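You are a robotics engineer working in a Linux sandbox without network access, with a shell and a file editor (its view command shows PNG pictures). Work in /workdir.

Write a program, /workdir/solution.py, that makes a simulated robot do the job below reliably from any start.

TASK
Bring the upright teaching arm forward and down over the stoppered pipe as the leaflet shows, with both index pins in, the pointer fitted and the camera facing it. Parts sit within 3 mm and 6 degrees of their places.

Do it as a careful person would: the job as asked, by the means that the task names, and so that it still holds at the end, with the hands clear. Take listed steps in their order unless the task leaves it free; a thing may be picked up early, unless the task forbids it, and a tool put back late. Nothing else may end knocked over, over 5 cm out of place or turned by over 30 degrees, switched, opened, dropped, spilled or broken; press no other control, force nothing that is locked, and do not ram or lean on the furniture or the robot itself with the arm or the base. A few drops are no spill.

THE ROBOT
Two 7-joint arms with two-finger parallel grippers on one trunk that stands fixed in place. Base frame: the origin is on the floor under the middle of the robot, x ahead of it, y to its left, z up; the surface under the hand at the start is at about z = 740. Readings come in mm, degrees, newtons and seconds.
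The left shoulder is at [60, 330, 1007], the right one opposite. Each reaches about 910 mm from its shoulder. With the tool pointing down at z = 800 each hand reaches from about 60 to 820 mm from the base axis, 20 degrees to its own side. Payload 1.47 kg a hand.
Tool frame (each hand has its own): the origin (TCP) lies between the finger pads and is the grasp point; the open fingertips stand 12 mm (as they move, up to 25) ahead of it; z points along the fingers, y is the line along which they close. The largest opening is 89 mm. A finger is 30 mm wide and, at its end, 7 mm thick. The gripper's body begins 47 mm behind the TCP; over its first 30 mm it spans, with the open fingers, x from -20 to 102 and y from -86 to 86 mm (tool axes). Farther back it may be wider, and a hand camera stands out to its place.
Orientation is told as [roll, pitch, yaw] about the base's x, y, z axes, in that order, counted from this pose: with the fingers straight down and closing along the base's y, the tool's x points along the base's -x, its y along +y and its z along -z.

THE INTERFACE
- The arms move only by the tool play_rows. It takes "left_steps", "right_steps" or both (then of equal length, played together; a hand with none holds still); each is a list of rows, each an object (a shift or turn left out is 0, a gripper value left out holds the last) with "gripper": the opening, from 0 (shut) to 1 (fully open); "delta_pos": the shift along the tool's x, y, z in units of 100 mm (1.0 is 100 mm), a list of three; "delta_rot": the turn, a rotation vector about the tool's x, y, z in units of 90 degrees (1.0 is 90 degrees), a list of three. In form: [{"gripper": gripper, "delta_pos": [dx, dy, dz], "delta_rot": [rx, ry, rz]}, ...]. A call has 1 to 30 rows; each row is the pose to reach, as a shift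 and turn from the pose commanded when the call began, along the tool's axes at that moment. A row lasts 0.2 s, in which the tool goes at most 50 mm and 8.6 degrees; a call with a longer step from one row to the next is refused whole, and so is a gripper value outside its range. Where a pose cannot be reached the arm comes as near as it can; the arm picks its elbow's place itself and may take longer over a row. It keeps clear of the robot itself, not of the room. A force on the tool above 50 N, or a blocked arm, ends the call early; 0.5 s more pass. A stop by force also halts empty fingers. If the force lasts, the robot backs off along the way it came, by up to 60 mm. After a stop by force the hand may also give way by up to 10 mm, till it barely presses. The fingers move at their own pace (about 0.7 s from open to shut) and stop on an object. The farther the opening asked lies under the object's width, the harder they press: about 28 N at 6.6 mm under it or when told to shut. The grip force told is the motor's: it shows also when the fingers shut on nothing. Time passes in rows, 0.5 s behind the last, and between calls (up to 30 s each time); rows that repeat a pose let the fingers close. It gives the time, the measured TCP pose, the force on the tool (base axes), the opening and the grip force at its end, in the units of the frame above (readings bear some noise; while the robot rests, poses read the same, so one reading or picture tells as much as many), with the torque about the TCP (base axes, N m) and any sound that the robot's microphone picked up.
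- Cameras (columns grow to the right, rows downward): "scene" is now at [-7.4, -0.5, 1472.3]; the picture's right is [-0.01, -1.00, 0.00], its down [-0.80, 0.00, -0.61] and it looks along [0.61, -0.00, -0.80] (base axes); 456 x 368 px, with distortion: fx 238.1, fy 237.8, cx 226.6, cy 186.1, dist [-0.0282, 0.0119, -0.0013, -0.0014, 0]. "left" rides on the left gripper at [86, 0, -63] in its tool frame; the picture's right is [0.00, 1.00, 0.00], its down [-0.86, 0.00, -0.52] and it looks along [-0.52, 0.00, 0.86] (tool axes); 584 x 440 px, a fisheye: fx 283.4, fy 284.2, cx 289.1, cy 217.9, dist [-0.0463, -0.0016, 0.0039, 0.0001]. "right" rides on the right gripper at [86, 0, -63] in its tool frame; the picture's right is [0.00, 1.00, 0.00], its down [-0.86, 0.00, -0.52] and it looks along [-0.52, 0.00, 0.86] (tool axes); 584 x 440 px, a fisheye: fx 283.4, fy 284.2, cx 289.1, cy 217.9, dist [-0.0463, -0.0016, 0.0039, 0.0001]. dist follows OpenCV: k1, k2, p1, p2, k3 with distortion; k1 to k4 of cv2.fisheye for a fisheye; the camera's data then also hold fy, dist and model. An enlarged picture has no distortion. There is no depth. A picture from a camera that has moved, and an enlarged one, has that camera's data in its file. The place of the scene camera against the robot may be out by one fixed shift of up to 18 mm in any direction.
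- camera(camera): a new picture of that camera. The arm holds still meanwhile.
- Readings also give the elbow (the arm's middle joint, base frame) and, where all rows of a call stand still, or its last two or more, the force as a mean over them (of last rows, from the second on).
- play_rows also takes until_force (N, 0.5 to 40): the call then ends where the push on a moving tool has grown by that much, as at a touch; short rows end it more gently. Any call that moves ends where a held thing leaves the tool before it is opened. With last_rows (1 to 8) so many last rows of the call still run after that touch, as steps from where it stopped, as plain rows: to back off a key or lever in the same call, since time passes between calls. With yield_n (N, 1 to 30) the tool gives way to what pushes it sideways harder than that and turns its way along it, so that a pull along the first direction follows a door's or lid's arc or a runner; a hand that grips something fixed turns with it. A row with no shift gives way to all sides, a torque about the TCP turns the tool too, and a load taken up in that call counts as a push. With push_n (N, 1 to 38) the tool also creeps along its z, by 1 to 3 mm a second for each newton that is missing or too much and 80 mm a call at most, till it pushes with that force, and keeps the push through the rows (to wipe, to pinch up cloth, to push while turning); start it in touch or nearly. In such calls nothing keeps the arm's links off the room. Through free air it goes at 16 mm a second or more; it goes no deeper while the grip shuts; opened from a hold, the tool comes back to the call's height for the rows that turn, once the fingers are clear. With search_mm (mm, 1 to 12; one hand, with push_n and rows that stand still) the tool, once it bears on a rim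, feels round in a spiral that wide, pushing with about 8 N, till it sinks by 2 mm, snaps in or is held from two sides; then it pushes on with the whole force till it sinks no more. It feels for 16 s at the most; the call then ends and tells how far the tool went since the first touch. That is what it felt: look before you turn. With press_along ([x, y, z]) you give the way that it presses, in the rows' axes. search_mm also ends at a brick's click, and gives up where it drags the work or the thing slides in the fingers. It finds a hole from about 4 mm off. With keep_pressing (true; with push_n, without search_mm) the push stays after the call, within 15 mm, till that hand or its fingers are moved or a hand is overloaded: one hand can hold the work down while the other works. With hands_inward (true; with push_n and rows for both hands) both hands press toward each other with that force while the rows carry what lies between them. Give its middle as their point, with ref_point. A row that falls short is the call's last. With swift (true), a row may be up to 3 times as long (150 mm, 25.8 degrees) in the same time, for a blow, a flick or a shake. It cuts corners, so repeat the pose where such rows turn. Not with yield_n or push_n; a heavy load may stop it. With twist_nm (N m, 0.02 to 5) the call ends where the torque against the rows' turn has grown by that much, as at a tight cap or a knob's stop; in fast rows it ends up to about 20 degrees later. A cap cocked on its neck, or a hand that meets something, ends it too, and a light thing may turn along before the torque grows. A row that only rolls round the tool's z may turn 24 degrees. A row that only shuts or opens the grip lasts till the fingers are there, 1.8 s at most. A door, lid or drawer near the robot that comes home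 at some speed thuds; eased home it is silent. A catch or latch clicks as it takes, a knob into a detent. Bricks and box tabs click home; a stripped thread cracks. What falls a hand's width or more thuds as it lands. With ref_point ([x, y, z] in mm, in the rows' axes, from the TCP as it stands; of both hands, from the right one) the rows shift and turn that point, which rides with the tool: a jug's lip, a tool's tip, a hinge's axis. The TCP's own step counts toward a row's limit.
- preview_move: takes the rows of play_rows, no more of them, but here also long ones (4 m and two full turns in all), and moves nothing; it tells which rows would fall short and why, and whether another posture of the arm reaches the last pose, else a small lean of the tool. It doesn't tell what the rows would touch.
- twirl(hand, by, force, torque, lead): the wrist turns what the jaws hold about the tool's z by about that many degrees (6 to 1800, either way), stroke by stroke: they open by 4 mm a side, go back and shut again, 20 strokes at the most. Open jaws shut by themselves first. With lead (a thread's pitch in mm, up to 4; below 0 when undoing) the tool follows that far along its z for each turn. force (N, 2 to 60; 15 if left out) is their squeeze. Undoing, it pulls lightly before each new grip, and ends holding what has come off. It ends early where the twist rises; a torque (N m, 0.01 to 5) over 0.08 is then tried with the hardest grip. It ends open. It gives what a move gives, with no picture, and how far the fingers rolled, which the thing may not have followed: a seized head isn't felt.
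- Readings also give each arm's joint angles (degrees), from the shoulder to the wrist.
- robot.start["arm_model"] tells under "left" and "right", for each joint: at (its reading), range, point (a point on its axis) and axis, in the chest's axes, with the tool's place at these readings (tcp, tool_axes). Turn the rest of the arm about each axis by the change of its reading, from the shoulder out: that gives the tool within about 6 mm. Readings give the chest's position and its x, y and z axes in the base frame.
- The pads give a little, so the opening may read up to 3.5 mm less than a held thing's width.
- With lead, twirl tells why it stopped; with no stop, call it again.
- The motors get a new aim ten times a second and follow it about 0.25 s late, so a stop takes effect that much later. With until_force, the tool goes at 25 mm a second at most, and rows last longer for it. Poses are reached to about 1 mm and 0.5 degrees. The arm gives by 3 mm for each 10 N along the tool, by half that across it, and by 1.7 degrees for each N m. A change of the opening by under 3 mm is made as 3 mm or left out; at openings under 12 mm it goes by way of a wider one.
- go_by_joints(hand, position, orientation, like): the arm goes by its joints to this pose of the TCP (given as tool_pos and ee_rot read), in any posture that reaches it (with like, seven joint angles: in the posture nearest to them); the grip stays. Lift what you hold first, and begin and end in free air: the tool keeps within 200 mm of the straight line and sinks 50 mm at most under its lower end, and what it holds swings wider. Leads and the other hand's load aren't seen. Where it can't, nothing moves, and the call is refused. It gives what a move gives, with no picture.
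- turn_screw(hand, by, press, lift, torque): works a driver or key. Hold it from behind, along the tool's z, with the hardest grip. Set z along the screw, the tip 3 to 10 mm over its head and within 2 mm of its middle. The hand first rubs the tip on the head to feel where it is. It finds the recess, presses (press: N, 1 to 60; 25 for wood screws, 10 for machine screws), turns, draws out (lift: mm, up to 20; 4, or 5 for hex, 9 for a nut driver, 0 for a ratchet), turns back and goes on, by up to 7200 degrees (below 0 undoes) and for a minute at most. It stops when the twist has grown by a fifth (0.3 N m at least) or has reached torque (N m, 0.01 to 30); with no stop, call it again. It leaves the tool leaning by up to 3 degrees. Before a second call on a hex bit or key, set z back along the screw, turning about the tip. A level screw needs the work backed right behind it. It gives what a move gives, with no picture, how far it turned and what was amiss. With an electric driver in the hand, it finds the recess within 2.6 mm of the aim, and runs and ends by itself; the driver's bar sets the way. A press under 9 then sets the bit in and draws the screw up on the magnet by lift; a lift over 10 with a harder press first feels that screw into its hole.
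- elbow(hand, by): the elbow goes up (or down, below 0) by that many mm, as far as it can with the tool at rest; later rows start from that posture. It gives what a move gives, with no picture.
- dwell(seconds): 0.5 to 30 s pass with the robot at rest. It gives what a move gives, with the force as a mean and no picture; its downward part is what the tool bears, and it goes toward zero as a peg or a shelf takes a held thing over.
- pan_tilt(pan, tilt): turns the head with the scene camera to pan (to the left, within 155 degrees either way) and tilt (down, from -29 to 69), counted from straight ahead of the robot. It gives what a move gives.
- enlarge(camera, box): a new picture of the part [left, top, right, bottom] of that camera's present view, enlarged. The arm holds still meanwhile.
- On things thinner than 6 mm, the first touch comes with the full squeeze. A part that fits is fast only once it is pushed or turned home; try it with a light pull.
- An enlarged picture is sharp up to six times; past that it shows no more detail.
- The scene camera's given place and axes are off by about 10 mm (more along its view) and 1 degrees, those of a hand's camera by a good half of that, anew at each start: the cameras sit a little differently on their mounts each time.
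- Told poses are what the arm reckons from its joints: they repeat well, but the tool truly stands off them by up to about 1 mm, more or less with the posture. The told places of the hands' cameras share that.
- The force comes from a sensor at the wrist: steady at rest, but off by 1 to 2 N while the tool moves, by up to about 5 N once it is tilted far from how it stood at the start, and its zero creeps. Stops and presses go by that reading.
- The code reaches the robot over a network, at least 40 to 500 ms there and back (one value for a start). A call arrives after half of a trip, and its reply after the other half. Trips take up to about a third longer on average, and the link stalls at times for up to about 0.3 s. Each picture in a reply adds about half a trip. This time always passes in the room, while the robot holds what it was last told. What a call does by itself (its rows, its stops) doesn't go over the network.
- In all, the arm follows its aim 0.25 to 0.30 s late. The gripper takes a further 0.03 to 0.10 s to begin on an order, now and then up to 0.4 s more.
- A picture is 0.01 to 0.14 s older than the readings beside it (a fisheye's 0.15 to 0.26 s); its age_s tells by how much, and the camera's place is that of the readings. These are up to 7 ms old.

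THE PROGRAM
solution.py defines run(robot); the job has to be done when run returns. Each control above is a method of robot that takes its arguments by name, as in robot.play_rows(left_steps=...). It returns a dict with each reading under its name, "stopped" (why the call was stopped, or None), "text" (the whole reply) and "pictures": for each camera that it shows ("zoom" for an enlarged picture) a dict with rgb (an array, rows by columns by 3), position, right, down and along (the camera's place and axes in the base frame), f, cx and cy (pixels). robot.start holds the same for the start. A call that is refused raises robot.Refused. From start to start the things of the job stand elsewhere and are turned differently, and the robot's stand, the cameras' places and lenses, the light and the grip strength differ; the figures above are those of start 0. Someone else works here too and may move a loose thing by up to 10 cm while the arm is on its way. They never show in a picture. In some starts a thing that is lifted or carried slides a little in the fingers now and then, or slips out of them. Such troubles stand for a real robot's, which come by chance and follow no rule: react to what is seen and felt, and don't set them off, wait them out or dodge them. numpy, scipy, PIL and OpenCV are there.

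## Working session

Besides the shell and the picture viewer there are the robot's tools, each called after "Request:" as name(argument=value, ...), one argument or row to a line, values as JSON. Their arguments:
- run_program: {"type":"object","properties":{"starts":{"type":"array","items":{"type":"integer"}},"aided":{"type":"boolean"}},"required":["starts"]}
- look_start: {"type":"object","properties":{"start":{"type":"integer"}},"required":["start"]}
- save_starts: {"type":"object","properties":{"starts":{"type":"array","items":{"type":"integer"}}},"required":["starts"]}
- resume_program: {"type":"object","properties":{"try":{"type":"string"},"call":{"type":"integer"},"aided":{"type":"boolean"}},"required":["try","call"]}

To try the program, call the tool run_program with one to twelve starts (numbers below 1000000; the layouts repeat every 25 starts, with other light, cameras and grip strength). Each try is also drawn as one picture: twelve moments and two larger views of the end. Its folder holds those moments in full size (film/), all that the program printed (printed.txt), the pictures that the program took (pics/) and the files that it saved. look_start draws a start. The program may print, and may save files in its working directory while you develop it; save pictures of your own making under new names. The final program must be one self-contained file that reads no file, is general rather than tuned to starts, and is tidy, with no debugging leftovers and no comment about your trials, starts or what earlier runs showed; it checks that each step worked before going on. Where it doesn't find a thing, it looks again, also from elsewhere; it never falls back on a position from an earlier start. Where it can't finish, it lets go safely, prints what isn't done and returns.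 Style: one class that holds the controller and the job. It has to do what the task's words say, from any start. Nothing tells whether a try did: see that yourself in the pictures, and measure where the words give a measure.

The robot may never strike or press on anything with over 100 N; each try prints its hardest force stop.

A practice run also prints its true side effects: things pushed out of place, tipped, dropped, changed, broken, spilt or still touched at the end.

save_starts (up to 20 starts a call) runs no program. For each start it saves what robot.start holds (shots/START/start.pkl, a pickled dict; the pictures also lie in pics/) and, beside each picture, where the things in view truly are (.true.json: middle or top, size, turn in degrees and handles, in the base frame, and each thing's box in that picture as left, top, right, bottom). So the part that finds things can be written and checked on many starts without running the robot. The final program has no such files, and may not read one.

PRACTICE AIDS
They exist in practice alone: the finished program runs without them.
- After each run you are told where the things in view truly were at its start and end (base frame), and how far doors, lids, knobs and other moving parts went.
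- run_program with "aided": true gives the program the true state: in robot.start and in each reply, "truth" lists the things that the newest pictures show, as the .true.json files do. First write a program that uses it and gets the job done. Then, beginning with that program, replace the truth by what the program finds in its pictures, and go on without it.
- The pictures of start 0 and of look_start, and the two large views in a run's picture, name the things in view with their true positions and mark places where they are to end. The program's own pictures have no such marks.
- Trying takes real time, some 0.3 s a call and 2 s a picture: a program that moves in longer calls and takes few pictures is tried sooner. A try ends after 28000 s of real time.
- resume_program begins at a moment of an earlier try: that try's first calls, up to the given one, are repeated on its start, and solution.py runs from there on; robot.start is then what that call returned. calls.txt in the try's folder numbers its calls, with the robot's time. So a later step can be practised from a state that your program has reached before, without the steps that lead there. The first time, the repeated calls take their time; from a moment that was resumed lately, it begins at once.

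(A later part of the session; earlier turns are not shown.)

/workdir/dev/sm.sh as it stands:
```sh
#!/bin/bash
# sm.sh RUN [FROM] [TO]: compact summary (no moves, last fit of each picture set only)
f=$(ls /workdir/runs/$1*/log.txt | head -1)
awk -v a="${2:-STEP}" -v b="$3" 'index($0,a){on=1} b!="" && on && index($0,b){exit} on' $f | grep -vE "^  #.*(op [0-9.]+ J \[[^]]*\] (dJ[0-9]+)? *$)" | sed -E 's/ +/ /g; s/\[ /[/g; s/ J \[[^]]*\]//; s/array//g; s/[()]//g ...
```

```bash
cd /workdir && ls && ls dev src && wc -l src/*.py && dev/sm.sh 022 | head -120
```

```text
build.sh
dev
m.png
m2.png
mont.py
pics
runs
shots
solution.py
src
start0
tr.py
dev:
ba.py
base.py
bundle.py
collect.py
cur.py
e1.py
e2.py
e3.py
e4.py
e5.py
e6.py
e7.py
e8.py
ed.py
eng.py
geo.py
harness.py
he0.pkl
he0b.pkl
k1.py
kin.py
lg.sh
lm.py
o1.py
o2.py
o3.py
o4.py
o5.py
o6.py
show.py
sim.py
sm.sh
src_v1
t_cal.py
t_det.py
t_dim.py
t_elbow.py
t_kit.py
t_pad.py
t_pad2.py
why.py

src:
a_head.py
b_models.py
c_vision.py
d_motion.py
e_seeing.py
f_job.py
  139 src/a_head.py
  187 src/b_models.py
  200 src/c_vision.py
  275 src/d_motion.py
  275 src/e_seeing.py
  486 src/f_job.py
 1562 total
STEP install shoulder pin call 164
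 fit1 inspect [165] ['pin' [0  0.4 0.1 1.1 -1.5 0.7]] kit [0.3 0.4 1.1] [40 69.7 70.6] share [87.5 87.5 0 0 0 ]
 inspect shoulder pin [-1.1 -1  0.4] [-1.5 -1.1] TRUE [[443 -35 748] -111 90 [600 41 845] -90 92] [40 69.7 70.4]
STEP install elbow pin call 165
 pick elbow pin 'left' [-0.3 -1  0 ] 0 0 40 0.2s
 fit4 examine [169] ['pin' [0.4 -0.7 0  0  0.1 4.6]] share [83 0 0 0 0]
 examine pin [443.1 -35.1 748.5] [-0.9 0.3 0 ] [0 0 1] TRUE [[443 -35 748] -111 90 [600 41 845] -90 92]
 pick elbow pin 'left' [0.3 0.9 0 ] 0 0 40 0.2s
 fit7 examine [172] ['pin' [0.4 -0.1 0  0  -0.1 4.3]] share [78.1 0 0 0 0 ]
 examine pin [443.9 -34.5 748.6] [-0.9 0.4 0 ] [0 0 1] TRUE [[443 -35 748] -111 90 [600 41 845] -90 92]
 fit9 sight [179] ['pin' [-0.3 0.7 -0.2 -0.1 -0.2 0.4]] kit [0.8 0.6 0.7] [40 69.8 70.3] share [64.4 83.9 47 44.4 71.1]
 fit11 sight [181] ['pin' [0  0  0  -0.4 -0.5 0.2]] kit [0.8 0.5 0.9] [40 69.8 70.1] share [72.6 85.1 45.7 41.7 70.1]
 fit12 inspect [188] ['pin' [-0.1 -0.1 1.1 2.9 1.1 -7.9]] kit [0.8 0.5 0.9] [40 69.8 69.8] share [75.5 87.7 49.3 50 79.2]
 inspect elbow pin [1.3 -2.5 16.5] [0.9 -3 ] TRUE [[619 -39 894] -90 95 [600 41 845] -90 92] [40.1 69.7 70.4]
 fit13 inspect [193] ['pin' [-0.2 -0.2 -0.5 2.1 1  0.9]] kit [-0.7 0.5 -0.9] [40.1 69.9 70.1] share [76.3 0 72 86.3 76.2]
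 inspect elbow pin [1.7 -3  15.2] [2 -5] TRUE [[619 -39 894] -90 95 [600 41 845] -90 92] [40.1 69.7 70.4]
 fit15 sight [198] ['pin' [1.6 0.5 1  0  0.1 -9.1]] kit [-0.8 0.6 -1 ] [40.3 70 70.3] share [35.5 0 89 88.7 72.2]
 fit17 sight [200] ['pin' [0.1 0.1 0.4 0.6 -1.2 -9 ]] kit [-0.8 0.6 -1 ] [40.3 70 70.3] share [61 0 90.4 87 75 ]
 #203 t326 pl l 11 {uf14} [587 -43.7 890.8] [-88 -40 89] F [-0.8 -0.9 0 ] op 18.4 TOUCH9
>>> Trying again: the elbow pin did not go in.
 fit18 sight [206] ['pin' [1.5 -0.1 -1  -0.1 4.5 -13.4]] kit [0.2 -0.2 -1.4] [41.2 70.4 70.1] share [65.8 50 62.9 88.7 75 ]
 fit20 sight [208] ['pin' [0.1 0.1 0  -0.7 0.1 -12.7]] kit [-0.5 0.6 -0.8] [41.9 70.1 70.4] share [68 63.2 70.1 84.6 75 ]
 #211 t339 pl l 21 {uf14} [588.5 -46.1 889.4] [-91 -29 94] F [-0.9 -0.3 -0.6] op 18.4 TOUCH19
>>> Trying again: the elbow pin did not go in.
 fit22 sight [214] ['pin' [0.4 0.1 -0.1 -0.7 1  -14.8]] kit [-0.6 0.1 -1.2] [42.3 70.1 70.5] share [67.6 61.8 65.9 80.8 80.8]
 fit24 sight [216] ['pin' [0  0  -0.1 -1.1 0.9 -16.3]] kit [-0.5 0.3 -1.5] [42.3 70.2 70.6] share [72.4 70.4 73.9 89.3 78.3]
 #219 t352 pl l 21 {uf14} [588.6 -47 889.9] [-91 -20 95] F [-1 -0.5 -0.7] op 17.9 TOUCH19
>>> Trying again: the elbow pin did not go in.
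 fit26 sight [222] ['pin' [0.1 0  0  -1.2 0.8 -13.7]] kit [-0.5 0.4 -1.1] [42.7 70.2 70.5] share [67.2 67.6 66.9 84.9 80 ]
 fit28 sight [224] ['pin' [-0.1 -0.1 0  -1.6 0.3 -16.3]] kit [-0.7 0.4 -1.1] [42.6 70.2 70.6] share [72.4 48 72.9 89.3 77.3]
 #227 t365 pl l 21 {uf14} [589.5 -47.2 889.2] [-91 -24 96] F [0.5 -0.3 0.6] op 16.3 TOUCH19
>>> Trying again: the elbow pin did not go in.
 fit30 sight [230] ['pin' [0.2 0  0.1 -0.2 -0.2 0.8]] kit [-0.2 0.7 -0.7] [42.5 70.2 70.4] share [70 53.7 69.2 79.2 83.9]
 fit32 sight [232] ['pin' [-0.1 -0.1 0  0  -0.8 1 ]] kit [-0.5 0.7 -0.8] [42.5 70.2 70.6] share [86.5 60 72 87.5 78.3]
 #235 t378 pl l 21 {uf14} [588.7 -46.6 888.8] [-91 -24 95] F [-0.4 -0.1 -0.3] op 16.3 TOUCH19
>>> Trying again: the elbow pin did not go in.
 fit34 sight [238] ['pin' [0.1 0.1 -0.1 -0.1 -0.2 0.9]] kit [-0.2 0.6 -1.3] [42.6 70.4 70.5] share [83.3 73.5 66.3 80.8 82.1]
 fit36 sight [240] ['pin' [0.1 -0.1 -0.1 0  -0.2 0.7]] kit [-0.4 0.4 -1.3] [42.6 70.4 70.8] share [90.4 64 73.5 83.6 76.2]
 #243 t391 pl l 21 {uf14} [588.7 -46.7 888.9] [-92 -21 94] F [-1.5 -0.9 -0.2] op 16.3 TOUCH19
>>> Giving up: the elbow pin did not go in Not done: elbow pin joint angles pointer joint angles camera.
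>>> The hand could not be taken clear: there is nowhere to put the pin.
```

```bash
cd /workdir && cat src/b_models.py
```

```text
# ------------------------------------------------------------------------------------ models

HANDS = ('left', 'right')
DOWN = np.diag([-1.0, 1.0, -1.0])  # tool axes with the fingers straight down
WIDEST = 88.9
PARKED = {hand: pose((280, 400 * side, 1130), turn(Z, 60 * side) @ DOWN)
          for hand, side in zip(HANDS, (1, -1))}
EASY_JOINTS = np.array([-18, -46, 0, 127, 0, 98, -138.0])  # either arm as it is parked
JOINT_LIMITS = np.array([(-90, -75, -75, 40, -165, 15, -169), (125, 95, 75, 152, 165, 150, 169)])
LEVERS = np.array([12, 12, 10, 10, 6, 6, 3])  # about how far a degree of each joint moves the hand
ARM_LENGTH, LINK_RADIUS = 642, 55  # from shoulder to wrist with the elbow at its limit
WRIST_ASIDE, WRIST_BEHIND = 76, 247  # where the wrist is against the TCP
TABLE = 740.0

# The kit's frame has its origin on the table under the shoulder, and x along the joints' axes.
ANGLES = np.array([40.0, 70.0, 70.0])
KIT_PLAY = (1.2, 1.2, 1.2, 0, 0, 0, 0.6, 0.8, 1.5)  # how far a close look may move the kit and its joints
JOINTS = ('upper arm', 'forearm', 'wrist')
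PLATE, RING, SOCKET = 12.0, (0.0, -164.7), (45.0, -215.0)
ON_PLATE = ((-70, -240), (70, 60))
BENCH = ((-420, -560), (290, 470))
SHOULDER_HOLE = pose((-22, 0, 82), turn(X, 40)) @ pose((0, 0, 30))
ELBOW_HOLE = pose((11, 0, 110), turn(X, 70)) @ pose((0, 0, 30))
BUSHING = [(drum(7.5, (-0.6,), 0), 'yellow'), (drum(3.7, (-0.7,), 0), 'dark')]
BASE = [
    (box((-70, 70), (-240, 60), (0, PLATE)), None),
    (box((-69.8, 69.8), (-239, 60), (PLATE,)), 'warm'),
    *((box((x - 1.5, x + 1.5), (-240, 60), (12.1,)), 'dark') for x in (-50, -25, 0, 25, 50)),
    *((drum(5, (PLATE, 15.5), at=at, sides=12), 'dark')
      for at in ((-60, 50), (-60, -230), (60, 50), (60, -150))),
    (drum(22, (PLATE, 19.8), at=RING), 'dark'),
    (box((-11.9, 11.9), (-11.9, 11.9), (PLATE, 29.7)) + (*SOCKET, 0), 'blue'),
    (box((-5.5, 5.5), (-5.5, 5.5), (29.9,)) + (*SOCKET, 0), 'dark'),
    (drum(42, (PLATE, 17)), None), (drum(36, (17, 36)), None), (drum(36.2, (36, 41)), 'red'),
    (drum(41.2, (-22, -12), 0, (0, 82), 24), 'plain'), (drum(11.9, (-25.4, -22), 0, (0, 82)), 'dark'),
    (drum(26, (12, 22), 0, (0, 82)), None), (drum(19, (22, 56), 0, (0, 82)), None),
    *moved(SHOULDER_HOLE, BUSHING)]
LINKS = [
    [(np.vstack([drum(20, (-12, 11), 0), drum(20, (-12, 11), 0, (0, 110))]), 'plain'),
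     (drum(12.9, (-14.2, -12), 0, (0, 110)), 'red'), (drum(41, (11.1, 21), 0, (0, 110), 24), 'plain'),
     *moved(ELBOW_HOLE, BUSHING)],
    [(np.vstack([drum(18, (22, 42), 0), drum(14, (22, 42), 0, (0, 100))]), 'plain'),
     (drum(15, (42, 56), 0), None), (drum(11, (10, 22), 0, (0, 100)), None)],
    [(drum(11.9, (-11.8, 29.7)), 'dark'), (drum(12.2, (24, 29)), 'red'), (drum(4.5, (-12,)), 'dark')]]
LEAFLET = [(np.vstack([box((-8, 170), (-220, 220), (0,)), box((140, 170), (-220, 220), (270,))]), None)]
HOLDER = [(box((-22, 22), (-21, 89), (0, 28)), 'plain')]
FURNITURE = [(box(*sides), None) for sides in (
    ((-460, 400), (-1200, 500), (-100, -6)),  # bench top
    ((330, 500), (-1200, 900), (0, 900)),  # wall
    ((-350, 400), (490, 900), (-100, 350)),  # tool chest
    ((-200, 400), (-1200, -580), (0, 70)), ((100, 400), (-1200, -570), (0, 330)))]  # air trainer
HEAD_MAST = [(box((-150, 40), (-70, 70), (600, 1550)), None)]

CAMERA_HEAD = np.vstack([box(*np.outer((24, 11, 10) - 1.8 * (1 - axis), (-1, 1))) for axis in EYE])

# A part's frame has its origin at the end that goes in first, and z from there to where it is
# gripped. body: its coloured shape; grip: how far along z, and how far the fingertips reach past
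# that; rests: (pitch, roll, odds) as it may stand or lie, the handiest first.
PARTS = {
    'pipe': dict(
        shapes=[(chamfered(16, 0, 36, 0.4), 'grey'), (drum(12.5, (36.1,)), 'dark'), (drum(12.5, (-0.1,)), 'dark')],
        body=0, width=31, grip=(23, 9), rests=[(0, 0, 1), (90, 0, 0.85)]),
    'stopper': dict(
        shapes=[(drum((10.5, 11.5), (0, 8)), 'lime'), (chamfered(16, 8, 17, 0.5), 'lime')],
        body=1, width=32, grip=(12.5, 4), rests=[(0, 0, 1), (60, 0, 0.85), (180, 0, 0.88)]),
    'pin': dict(
        shapes=[(drum((1.2, 2.9, 2.9), (0, 3, 28)), 'plain'), (chamfered(9.5, 28, 56, 1, 6), 'yellow')],
        body=1, width=18, grip=(59, 7), rests=[(90, 0, 1)]),
    'pointer': dict(
        shapes=[(drum((0.5, 3.9, 3.9), (0, 8, 83)), 'plain'), (chamfered(9, 83, 105, 1.4), 'red')],
        body=1, width=18, grip=(94, 8.5), rests=[(0, 0, 1), (84, 0, 0.9)]),
    'camera': dict(
        shapes=[(box((-4.9, 4.9), (-4.9, 4.9), (0, 50)), 'plain'), (CAMERA_HEAD + 60 * Z, 'dark'),
                *((drum(5.5, (11, 12.8), 1, (x, 60), 12), 'cyan') for x in (-13, 13))],
        body=1, width=48, grip=(60, 9), rests=[(0, 0, 1), (90, 0, 1), (90, 180, 0.9), (69, 90, 0.85), (69, 270, 0.85)])}
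# What is fitted: its kind, how deep it goes into its seat, and the hand that does it best.
SEATS = {'pipe': ('pipe', 8, 'left'), 'stopper': ('stopper', 8, 'left'),
         'shoulder pin': ('pin', 28, 'left'), 'elbow pin': ('pin', 28, 'left'),
         'pointer': ('pointer', 83, 'right'), 'camera': ('camera', 18, 'right')}


def length(postures):
    """A measure of the way through some postures, with a little added for each stop."""
    return (norm(np.diff(postures, axis=0) * LEVERS, axis=1) + 30).sum()


def levelled(kit):
    """A pose set down flat on the table."""
    return pose((*kit[:2, 3], TABLE), spin_of(kit))


def link_frames(kit, angles):
    frames = [kit]
    for length, angle in zip((82, 110, 100), angles):
        frames.append(frames[-1] @ pose((0, 0, length), turn(X, angle)))
    return frames[1:]


def kit_shapes(kit, angles):
    frames = [kit] + link_frames(kit, angles)
    return [shape for t, shapes in zip(frames, [BASE] + LINKS) for shape in moved(t, shapes)]


def seat_of(name, kit, angles):
    """Where a part belongs."""
    upper, _, wrist = link_frames(kit, angles)
    inward, pointer = pose((28, 0, 0), turn(Y, -90)), wrist @ pose((0, 0, 71), turn(X, 180))
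    raised = max(0, kit[2, 3] + PLATE + 45 - pointer[2, 3])  # under a low arm it stands on the stopper
    return {'pipe': kit @ pose((*RING, PLATE)), 'stopper': kit @ pose((*RING, PLATE + 28)),
            'shoulder pin': kit @ SHOULDER_HOLE @ inward, 'elbow pin': upper @ ELBOW_HOLE @ inward,
            'pointer': pointer @ pose((0, 0, raised)),
            'camera': kit @ pose((*SOCKET, PLATE))}[name]


def fingertip(opening):
    """How far the fingertips stand ahead of the TCP."""
    return np.interp(opening, [0, 13, 27, 45, 67, 89], [25, 25.5, 25.4, 23.8, 19.8, 12.5])


def hand_shapes(opening):
    """Gripper body and fingers in the tool's frame."""
    tip, half = fingertip(opening), opening / 2
    bodies = [box((-22, 33), (-54, 54), (-150, -44))]
    link = box((-15, 15), (half / 2, half * 0.8 + 54), (tip - 62, tip - 40))
    link[1::2, 1] = np.tile([half, half + 16], 2)
    finger = (box((-15, 15), (half, half + 7.5), (tip - 48, tip)),
              box((-10, 10), (half, half + 14), (tip - 50, tip - 10)),
              link, box((-15, 15), (half / 2, half * 0.8 + 54), (-85, tip - 62)))
    bodies += [corners * (1, side, 1) for side in (1, -1) for corners in finger]
    return [(corners, None) for corners in bodies]


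@lru_cache(maxsize=None)
def hand_points(opening, gap):
    """Points on the gripper and its camera."""
    body, *fingers = (corners for corners, _ in hand_shapes(opening))
    camera = box((72, 114), (-17, 17), (-100, -58)), box((30, 80), (-10, 10), (-150, -90))
    return np.vstack([skin(corners, gap) for corners in fingers]
                     + [skin(corners, max(gap, 14)) for corners in (body, *camera)])


def resting(kind, pitch, roll):
    """A part's pose as it lies on a level top, with its body over the origin."""
    part = PARTS[kind]
    t = pose(axes=turn(X, pitch) @ turn(Z, roll))
    corners = [corners for corners, _ in moved(t, part['shapes'])]
    t[:2, 3] = -corners[part['body']].mean(0)[:2]
    t[2, 3] = -np.vstack(corners)[:, 2].min() + (4 if (kind, pitch) == ('pointer', 0) else 0)
    return t


def rests_of(kind):
    """The poses in which a part can be put down; the pointer stands only in its holder."""
    return [resting(kind, pitch, roll) for pitch, roll, _ in PARTS[kind]['rests'][kind == 'pointer':]]


def middle_of(kind, place):
    return apply(place, PARTS[kind]['shapes'][PARTS[kind]['body']][0].mean(0))


def misfit(kind, off):
    """How far a part's body is from its place, given its pose against its seat."""
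    return middle_of(kind, off) - middle_of(kind, pose())


def spin_of(t):
    """The part of a turn that is about z."""
    return turn(Z, np.degrees(np.arctan2(t[1, 0] - t[0, 1], t[0, 0] + t[1, 1])))


def grasp_of(kind, place, across, tilt, aside):
    """Tool pose that closes along a level line on a resting part, leaning about that line."""
    part = PARTS[kind]
    axes = turn(across, tilt) @ np.c_[np.cross(Z, across), across, -Z]
    along, inset = part['grip']
    tip = fingertip(part['width'])
    tool = pose(apply(place, (0, 0, along)), axes) @ pose((aside + 9 * axes[2, 0], 0, inset - tip))
    floor = min(corners[:, 2].min() for corners, _ in moved(place, part['shapes']))
    sunk = floor + 1.5 - apply(tool, [(-15, 0, tip), (15, 0, tip)])[:, 2].min()
    return tool @ pose((0, 0, max(sunk, 0) / axes[2, 2]))


def within(points, bounds):
    flat = np.asarray(points)[..., :2]
    return ((flat > bounds[0]) & (flat < bounds[1])).all(-1)
```

```bash
cd /workdir && cat src/f_job.py
```

```text
    # ------------------------------------------------------------------------ picking things up

    def find(self, name):
        """The place of a loose part, looking round the bench for it if none is known."""
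        kind, _, side = SEATS[name]
        spots = [(x, y) for y in (-170, 60, -400, 290) for x in (-200, 60)]
        looks = [(hand, (x, y, 0), heading, 20, 400) for headings in ((5, -5), (70, -70)) for x, y in spots
                 for hand, heading in zip(HANDS, headings) if (y > -100) == (hand == 'left')]
        looks.sort(key=lambda look: look[0] != self.hand)
        for look in [None] + looks:
            if any(old[1] == kind for old in self.loose):
                break
            self.use(look[0] if look else self.hand)
            if look is None or self.look_from(*look[1:]):
                self.survey(self.snap())
        found = [old for old in self.loose if old[1] == kind]
        if not found:
            raise RuntimeError(f'the {kind} was not found')
        return max(found, key=lambda old: old[0] + old[2][1, 3] / (700 if side == 'left' else -700))[2]

    def grasps(self, hand, kind, place, bodies):
        """The grasps that have room, each with its opening, the handiest first."""
        upright, options = abs(place[2, 2]) > 0.9, []
        if kind == 'camera':
            lines = [min(place[:3, :2].T, key=lambda line: abs(line[2]) - 0.3 * (line @ place[:3, 0]))]
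        elif upright:
            lines = [turn(Z, yaw) @ Y for yaw in range(0, 180, 15)]
        else:
            lines = [np.cross(Z, place[:3, 2])]
        tilts = (0,) if kind == 'pin' else (0, 7, -7, 15, -15) if upright else (20, -20, 40, -40, 0)
        for line, sign, tilt in product(lines, (1, -1), tilts):
            across = sign * unit(line * (1, 1, 0))
            for play, aside in ((22, 0), (11, 0), (6, 0), (6, 4), (6, -4), (6, 8), (6, -8)):
                tool, opening = grasp_of(kind, place, across, tilt, aside), PARTS[kind]['width'] + play
                if self.spare(hand, pose(Z * 55) @ tool) < 0 or abs(middle_of(kind, inv(tool) @ place)[0]) > 22:
                    continue
                room = self.leeway([tool @ pose((0, 0, -back)) for back in (0, 30, 65)], opening, bodies)
                if room > 4:
                    cost = (4 * max(12 - room, 0) + 60 / play + abs(aside) + apart(self.aim[hand], tool)[1] / 20
                            + abs(tilt) * (2 if upright else 0.1))
                    options.append((cost, ((across, tilt, aside), opening)))
                    if room >= 12:
                        break
        return [grasp for _, grasp in sorted(options, key=lambda option: option[0])]

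    def plan_pick(self, name, place):
        """A hand, a grasp, an opening and a route, or None; if it can be, the grasp also suits the seat."""
        kind, _, first = SEATS[name]
        hands, grasps = (first, HANDS[first == 'left']), {}
        for rest, hand in product([None] + rests_of(kind), hands):
            bodies, around = self.obstacles(hand, place), self.obstacles(hand)
            if hand not in grasps:
                grasps[hand] = self.grasps(hand, kind, place, bodies)
            for grasp, opening in grasps[hand][:80]:
                tool = grasp_of(kind, place, *grasp)
                held, lifted = inv(tool) @ place, pose(Z * 55) @ tool
                placings = self.placings(hand, name, held, lifted, bodies, rest)
                route = placings and self.route(hand, self.joints(hand), [tool @ pose((0, 0, -65)), tool, lifted],
                                                self.hull(max(opening, self.state[hand + '_opening'])), around)
                if route and self.plan_placing(hand, route[2], kind, held, placings, bodies):
                    return hand, grasp, opening, route
        return None

    def examine(self, kind, place):
        """Takes a close look at a loose part and gives its exact place, or None if it is gone."""
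        middle = middle_of(kind, place)
        self.forget(middle)
        pictures = self.zoom((middle, 130))
        found = [guess for picture in pictures for guess in self.detect(picture)
                 if guess[1] == kind and norm(middle_of(kind, guess[2]) - middle) < 30]
        if not found:
            self.survey(self.snap())
            return None
        score, _, place = max(found, key=lambda guess: guess[0])
        spin = 0 if abs(place[2, 2]) > 0.99 and kind != 'camera' else 10
        lean, frame, fits = 1.5 if kind == 'pointer' else 0.5, pose(middle_of(kind, place)), []
        for yaw in {0, -spin, spin}:
            guess = frame @ pose(axes=turn(Z, yaw)) @ inv(frame) @ place
            thing = kind, guess, frame, (5, 5, 0.2, lean, lean, spin)
            fits.append(self.refine(pictures, [thing], reaches=(7, 4, 2, 1))[2:])
        (place,), _ = max(fits, key=lambda fit: fit[1][0])
        self.loose.append((score, kind, place))
        return place

    def take(self, name, grasp, opening, place):
        """Feels its way to a grasp and shuts the fingers on the part."""
        kind, hover = SEATS[name][0], self.aim[self.hand]
        self.slide(grasp @ pose((0, 0, -45)))
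        if self.slide(grasp, 4, until_force=6) or not self.close_on(PARTS[kind]['width']):
            self.set_fingers(opening)
            self.slide(hover)
            raise RuntimeError(f'the fingers missed the {kind}')
        self.name, self.kind, self.held = name, kind, inv(self.tool(self.hand)) @ place

    def fetch(self, name):
        """Finds a part, looks at it again from just above, and picks it up."""
        kind = SEATS[name][0]
        for _ in range(6):
            place = self.find(name)
            plan = self.plan_pick(name, place)
            if plan is None:
                self.forget(middle_of(kind, place))
                raise RuntimeError(f'the {kind} lies out of reach')
            hand, (across, tilt, aside), opening, route = plan
            self.use(hand)
            self.travel(route, opening)
            seen = self.examine(kind, place)
            if seen is None or norm(seen[:3, 3] - place[:3, 3]) > 15 or angle_between(seen[:3, 2], place[:3, 2]) > 20:
                continue
            if kind == 'camera' and apart(seen, place)[1] > 20:
                continue
            if kind == 'camera' or abs(seen[2, 2]) < 0.9:
                across = unit((seen[:3, :3] @ place[:3, :3].T @ across) * (1, 1, 0))
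            grasp = grasp_of(kind, seen, across, tilt, aside)
            if self.leeway([grasp], opening, self.obstacles(hand, seen)) < 2:
                continue
            self.forget(middle_of(kind, seen))
            self.take(name, grasp, opening, seen)
            self.shift(Z * 55, 8)
            return
        raise RuntimeError(f'the {kind} could not be picked up')

    # ------------------------------------------------------------------------ putting things in

    def free_spot(self, bodies):
        """A spot on the bench in front of the kit, with room all round and within both hands' reach."""
        spots = apply(self.kit, box((-160, -200, -240), range(-400, 120, 40), (0,)))
        bodies = [body for body in bodies if body[2][2] > self.kit[2, 3]]
        return max(spots, key=lambda spot: clearance(spot + Z * 10, bodies, 110) - abs(spot[1]) / 8)

    def placings(self, hand, name, held, start, bodies, rest):
        """Poses for a held part that leave the hand room: in its seat or, given a rest, so on the bench.

        Each comes with the way out of it, its depth, and how far short of it the hand has to let go.
        """
        (kind, depth, _), seat = SEATS[name], seat_of(name, self.kit, self.angles)
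        if rest is None:
            spins = range(0, 360, 360 if kind == 'camera' else 15)
            targets, out = [seat @ pose(axes=turn(Z, spin)) for spin in spins], seat[:3, 2]
        else:
            spot, depth, out = self.free_spot(bodies), 0, Z
            targets = [pose(spot, turn(Z, yaw)) @ rest for yaw in range(0, 360, 15)]
        options = []
        for target in targets:
            tool = target @ inv(held)
            overlook = ((tool @ self.eye[hand])[:3, 3] - target[:3, 3]) @ out - depth
            spare = self.spare(hand, pose(out * 50) @ tool)
            if tool[2, 2] > (0.1 if rest is None else -0.3) or overlook < 25 or spare < 0:
                continue
            for short in (0, 11, 12.5, 14.5, 17) if rest is None and kind == 'pin' else (0,):
                room = self.leeway([pose(out * d) @ tool for d in (short, short + 25)],
                                   PARTS[kind]['width'] + 8, bodies)
                if room > 3:
                    cost = (4 * max(14 - room, 0) + apart(start, tool)[1] / 10 + angle_between(tool[:3, 2], -Z)
                            + angle_between(target[:3, 2], seat[:3, 2]) / 3 + 6 * short + max(120 - spare, 0) / 6)
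                    options.append((cost, (target, out, depth, short)))
                    break
        return [placing for _, placing in sorted(options, key=lambda option: option[0])]

    def plan_placing(self, hand, joints, kind, held, placings, bodies):
        """The first placing that the arm can reach, and the route to just before it; or None."""
        points = self.hull(PARTS[kind]['width'], kind, held)
        for target, out, depth, short in placings[:12]:
            tool = target @ inv(held)
            goals = [pose(out * (depth + 22)) @ tool, tool, pose((out if depth else -tool[:3, 2]) * 50) @ tool]
            route = self.route(hand, joints, goals, points, bodies)
            if route:
                return (target, short), route
        return None

    def carry(self, rests):
        """Takes the held part to just before its seat or, given rests, over a free spot.

        Gives its goal and how far short of that the hand has to let go, or None.
        """
        hand, bodies = self.hand, self.obstacles(self.hand)
        for rest in rests or [None]:
            placings = self.placings(hand, self.name, self.held, self.aim[hand], bodies, rest)
            plan = self.plan_placing(hand, self.joints(hand), self.kind, self.held, placings, bodies)
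            if plan:
                self.travel(plan[1])
                return plan[0]
        return None

    def sight(self, name=None):
        """Measures how the part sits in the fingers and, in the same picture, where its seat is."""
        kind, tool = self.kind, self.tool(self.hand)
        spreads = np.array([(3, 1.5, 3, 1, 6, 1.5), (0.7, 1.5, 0.5, 1, 1.5, 1)])
        if kind == 'pin':  # its six-sided knob is held by two corners or by two flats
            roll = np.degrees(np.arctan2(self.held[1, 1], self.held[1, 0])) + 30 * (self.opening() < 17.3)
            self.held = self.held @ pose(axes=turn(Z, roll))
            spreads[:, 3 + np.argmax(abs(self.held[:3, 2]))] = 15
        place = tool @ self.held
        frame = pose(middle_of(kind, place), tool[:3, :3])
        spots, things = [(frame[:3, 3] + place[:3, 3]) / 2], []
        if name:
            spots.append(apply(seat_of(name, self.kit, self.angles), (0, 0, SEATS[name][1])))
        if name == 'stopper':
            pipe = seat_of('pipe', self.kit, self.angles)
            things = [('pipe', pipe, pipe, (1.5, 1.5, 0.3, 0, 0, 0))]
        pictures = self.zoom((np.mean(spots, axis=0), 80 + norm(spots[0] - spots[-1])))
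        for spread in spreads:
            kit, angles, places, shares = self.refine(pictures, [(kind, place, frame, spread)] + things,
                                                      KIT_PLAY if name else (0,) * 9, but=[t[0] for t in things])
            if (norm(middle_of(kind, places[0]) - frame[:3, 3]) > 2.5
                    or angle_between(places[0][:3, 2], place[:3, 2]) > 4):
                break
        self.held, self.angles = inv(tool) @ places[0], angles
        if name:
            return places[1] @ pose((0, 0, 28)) if things else seat_of(name, kit, angles)

    def put_down(self):
        """Stands the held part on a free spot of the bench."""
        kind, placing = self.kind, self.carry(rests_of(self.kind))
        if placing is None:
            raise RuntimeError(f'there is nowhere to put the {kind}')
        self.sight()
        tool = placing[0] @ inv(self.held)
        self.slide(pose(Z * 6) @ tool, 6)
        self.slide(pose(Z * -4) @ tool, 0.8, until_force=2.5)
        self.held = None
        self.set_fingers(self.opening() + 5)
        self.set_fingers(self.opening() + 20)
        self.shift(tool[:3, 2] * -65, 10)
        self.loose.append((1, kind, placing[0]))

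    def bring(self, name):
        """Gets a part to just before its seat. Gives how far short of home the hand has to let go."""
        for _ in range(4):
            if self.held is None:
                self.fetch(name)
            placing = self.carry(None)
            if placing:
                return placing[1]
            self.put_down()
        raise RuntimeError(f'no grip on the {name} reaches its seat')

    def in_hand(self, seat):
        """The held part's pose against a seat."""
        return inv(seat) @ self.tool(self.hand) @ self.held

    def line_up(self, name):
        """Brings the held part in line with its seat, no deeper than just short of it. Gives the seat."""
        depth = SEATS[name][1]
        for gaps in ((12,), (9, 3)):
            seat = self.sight(name)
            off = self.in_hand(seat)
            spin = EYE if name == 'camera' else spin_of(off)
            for gap in gaps:
                goal = seat @ pose((0, 0, min(depth + gap, off[2, 3])), spin)
                self.slide(goal @ inv(self.held), gap / 2)
        return seat

    def feed(self, name, short=0):
        """Feeds the held part straight into its seat and lets go.

        Pins and pointer have tapered tips and are only pushed; the rest feel for the hole if they catch.
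        """
        (kind, depth, _), seat = SEATS[name], self.line_up(name)
        out = seat[:3, 2]

        def gap():
            return self.in_hand(seat)[2, 3]

        self.fitted[name] = pose((0, 0, short))
        try:
            self.shift(out * (short + (1.2 if kind == 'pointer' else 0.3) - gap()),
                       1.5 if depth < 40 else 2.5, until_force=14 if kind == 'pin' else 4)
            if gap() > 3.5 and kind not in ('pin', 'pointer'):
                self.drive([self.aim[self.hand]] * 4, push_n=6, search_mm=3,
                           press_along=(-self.held[:3, 2]).tolist())
            if gap() > short + (25 if kind == 'pointer' else 3.5):
                self.shift(out * (depth + 22 - gap()), 5)
                del self.fitted[name]
                raise RuntimeError(f'the {name} did not go in')
            self.fitted[name], self.held = pose((0, 0, gap()), spin_of(self.in_hand(seat))), None
        finally:
            if self.held is None:
                self.set_fingers(PARTS[kind]['width'] + 9)
                self.shift(out * 20, 8)
                self.shift(out * 30)

    def inspect(self, name):
        """Looks how a part sits in its seat, if need be from other sides too.

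        Gives the seat as seen, or None if the part is not there.
        """
        (kind, depth, _), sign = SEATS[name], 1 if self.hand == 'left' else -1
        seat, expected = seat_of(name, self.kit, self.angles), self.fitted[name]
        middle = middle_of(kind, seat @ expected)
        spread = (0.5, 0.5, 3, 3, 3, 20) if kind == 'pin' else (0.6, 0.6, 2, 1.2, 1.2, 4 * (kind == 'camera'))
        guesses = [expected] + [pose((0, 0, gap), spin_of(expected)) for gap in range(0, min(depth, 25), 5)]
        for view in (None, (10 * sign, 50, 200), (45 * sign, 35, 200)):
            if view and not self.look_from(apply(inv(self.kit), middle), *view):
                continue
            pictures, fits = self.zoom((middle, 110)), []
            for guess in guesses:
                thing = kind, seat @ guess, seat @ pose((0, 0, depth - 6)), spread
                kit, angles, (place,), shares = self.refine(pictures, [thing], KIT_PLAY, but=[name])
                fits.append((shares[0], kit, angles, place))
                if shares[0] > 0.7:
                    break
            share, kit, angles, place = max(fits, key=lambda fit: fit[0])
            if share > 0.5:
                seen = seat_of(name, kit, angles)
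                self.fitted[name], self.angles = inv(seen) @ place, angles
                return seen
        print(f'The {name} is not in its seat.')
        del self.fitted[name]
        return None

    def plan_regrip(self, name):
        """A hand, a grip against the seat and a route for taking a part from behind, along its seat."""
        kind, seat = SEATS[name][0], seat_of(name, self.kit, self.angles)
        place, width = seat @ pose(misfit(kind, self.fitted[name])), PARTS[kind]['width']
        along = fingertip(width) + (36 if kind == 'pin' else np.subtract(*PARTS[kind]['grip']))
        for hand in (self.hand, HANDS[self.hand == 'left']):
            start, bodies, options = self.aim[hand], self.obstacles(hand, name), []
            for spin, aside in product(range(90, 450, 180 if kind == 'camera' else 10), (0, 8)):
                grip = pose((0, 0, along), turn(Z, spin) @ DOWN) @ pose((aside, 0, 0))
                room = min(self.leeway([seat @ grip], opening, bodies) for opening in (width + 8, width + 18))
                if room > 3:
                    options.append((8 * max(14 - room, 0) + aside + apart(start, place @ grip)[1] / 10, grip))
            for _, grip in sorted(options, key=lambda option: option[0])[:12]:
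                route = self.route(hand, self.joints(hand), [place @ grip @ pose((0, 0, -50)), seat @ grip],
                                   self.hull(max(width + 18, self.state[hand + '_opening'])), self.obstacles(hand))
                if route:
                    return hand, grip, route
        raise RuntimeError(f'the {name} cannot be gripped in its seat')

    def reseat(self, name):
        """Takes hold of a part that is not home and feeds it in."""
        (kind, depth, _), (hand, grip, route) = SEATS[name], self.plan_regrip(name)
        opening = PARTS[kind]['width'] + 18
        self.use(hand)
        self.travel(route, opening)
        seat = self.inspect(name)
        if seat is None:
            return
        off = self.fitted[name]
        entered = off[2, 3] < depth - 3
        place = seat @ pose(misfit(kind, off) * (Z if entered else 1))
        self.take(name, place @ grip, opening, place)
        del self.fitted[name]
        if not entered:
            self.shift(seat[:3, 2] * 20, 5)
        self.feed(name)

    def install(self, name):
        """Fits a part, from wherever it is now, and sees that it is home."""
        for tolerance in (1.8, 1.8, 2.3, 2.8, 2.8):
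            if name not in self.fitted:
                self.feed(name, self.bring(name))
            if self.inspect(name) is not None:
                off = self.fitted[name]
                x, y, gap = misfit(SEATS[name][0], off)
                if gap < tolerance and np.hypot(x, y) < 3 and angle_between(off[:3, 2], Z) < 3 + tolerance:
                    return
                self.reseat(name)
        raise RuntimeError(f'the {name} does not stay in its seat')

    # ------------------------------------------------------------------- setting the kit's joints

    def measure(self):
        """Reads the kit's joint angles from where the hand is, searching if they are not as expected."""
        spots = [(frame[:3, 3], 120) for frame in link_frames(self.kit, self.angles)]
        pictures, expected = [self.snap()] + self.zoom(*spots), self.angles
        changes = [step * sign * axis for step in range(6, 80, 7) for sign in (-1, 1) for axis in EYE]
        for guess in expected + np.array([(0, 0, 0), (2, 2, 0), *changes]):
            if (guess > -12).all() and (guess < (57, 97, 97)).all():
                self.angles = guess
                _, self.angles, _, shares = self.refine(
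                    pictures, kit_spread=(1, 1, 1, 0.1, 0.1, 0.1, 3, 3, 5), reaches=(8, 5, 3, 1.5, 0.8))
                if shares[1:].min() > 0.4:
                    return
        self.angles = expected
        raise RuntimeError("the teaching arm's joints could not be read")

    def swing(self, joint):
        """Takes a link by its sides and turns it to the leaflet's angle."""
        self.use('right')
        hand = self.hand
        wanted = np.where(np.arange(3) <= joint, ANGLES + self.lead * (np.arange(3) == joint), self.angles)
        # Always ending the same way round makes the lag repeat; a pinned joint has little play for that.
        run_up = np.where(EYE[joint], ANGLES - (1 if 'shoulder pin' in self.fitted else 4), wanted)
        stages = np.vstack([np.linspace(self.angles, run_up, int(abs(run_up - self.angles).max() / 2.5) + 2),
                            np.linspace(run_up, wanted, 3)[1:]])
        depth, radii, width = ((-3, (75,), 40), (32, (64, 58), 31.5), (0, (17,), 24))[joint]
        opening, options = width + 16, []
        checks = [(a, self.obstacles(hand, angles=a)) for a in np.linspace(self.angles, wanted, 3)]
        for radius, roll, tilt in product(radii, (0, 180), (0, -10, 10, -20, 20)):
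            grip = pose((depth, 0, radius), turn(X, roll) @ turn(Y, tilt - 90) @ DOWN) @ pose((0, 0, -17))
            room = min(self.leeway([link_frames(self.kit, a)[joint] @ grip @ pose((0, 0, d)) for d in (0, -50)],
                                   opening, bodies) for a, bodies in checks)
            if room > 3:
                options.append((abs(tilt) + 4 * max(12 - room, 0) + roll / 20, grip))
        for _, grip in sorted(options, key=lambda option: option[0]):
            arc = [link_frames(self.kit, a)[joint] @ grip for a in stages]
            hover, away = arc[0] @ pose((0, 0, -60)), arc[-1] @ pose((0, 0, -95))
            route = self.route(hand, self.joints(hand), [hover, *arc[::3], arc[-1], away],
                               self.hull(max(opening, self.opening())), checks[0][1])
            if route:
                break
        else:
            raise RuntimeError(f'the {JOINTS[joint]} is out of reach')
        self.travel(route, opening)
        if self.slide(arc[0], 5, until_force=6) or not self.close_on(width):
            self.set_fingers(opening)
            self.slide(hover)
            self.measure()
            raise RuntimeError(f'the fingers missed the {JOINTS[joint]}')
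        stopped = self.drive(arc[1:] + arc[-1:] * 2, until_force=15)
        self.angles = stages[np.argmin([apart(t, self.tool(hand))[1] for t in arc])] if stopped else wanted
        self.set_fingers(width + 6)
        self.set_fingers(opening)
        self.shift(self.aim[hand][:3, 2] * -95)
        self.measure()
        if not stopped:
            self.lead[joint] = np.clip(self.lead[joint] + 0.9 * (ANGLES - self.angles)[joint], -3, 3)

    def true_up(self):
        """Corrects the joints till they, and with them the wrist, stand as the leaflet says."""
        self.use('right')
        self.look_from((0, -90, 135), 0, 80, 230)
        self.measure()
        for leniency in (1, 1, 1, 1.2, 1.2, 1.5, 1.5, 2):
            errors = abs(self.angles - ANGLES) / (0.6, 0.8, 1.2)
            distance, angle = apart(*(link_frames(self.kit, a)[2] for a in (self.angles, ANGLES)))
            if max(errors.max(), distance / 1.7, angle / 2) < leniency:
                return
            self.swing(np.flatnonzero(errors >= min(errors.max(), leniency))[-1])
        raise RuntimeError("the teaching arm's joints do not stay at their angles")

    # ------------------------------------------------------------------------------- the job

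    def prepare(self):
        for hand in HANDS:
            self.hand = hand
            self.go_by_joints(PARKED[hand], EASY_JOINTS)
        self.hand = None
        self.find_kit()
        self.calibrate()

    def persist(self, step, *arguments):
        """Does a step, trying again from what is then seen if it goes wrong."""
        for _ in range(5):
            try:
                return step(*arguments)
            except self.troubles as trouble:
                print(f'Trying again: {trouble}.')
        return step(*arguments)

    def steps(self):
        """The name, the method and the arguments of each step, in the leaflet's order."""
        steps = [('finding the kit', self.prepare)]
        steps += [(name, self.install, name) for name in ('pipe', 'stopper')]
        steps += [(name, self.swing, joint) for joint, name in enumerate(JOINTS)]
        steps += [('joint angles', self.true_up)]
        steps += [(name, self.install, name) for name in ('shoulder pin', 'elbow pin')]
        steps += [('joint angles', self.true_up), ('pointer', self.install, 'pointer')]
        steps += [('joint angles', self.true_up), ('camera', self.install, 'camera')]
        return steps

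    def work(self):
        steps = self.steps()
        try:
            while steps:
                self.persist(*steps[0][1:])
                steps.pop(0)
            print('The teaching arm is set up.')
        except self.troubles as trouble:
            print(f'Giving up: {trouble}. Not done: {", ".join(step[0] for step in steps)}.')
        self.stand_back()

    def stand_back(self):
        """Puts down what is still held and takes the hand clear."""
        try:
            if self.held is not None:
                self.put_down()
            self.park()
        except self.troubles as trouble:
            print(f'The hand could not be taken clear: {trouble}.')


def run(robot):
    TeachingArmJob(robot).work()
```

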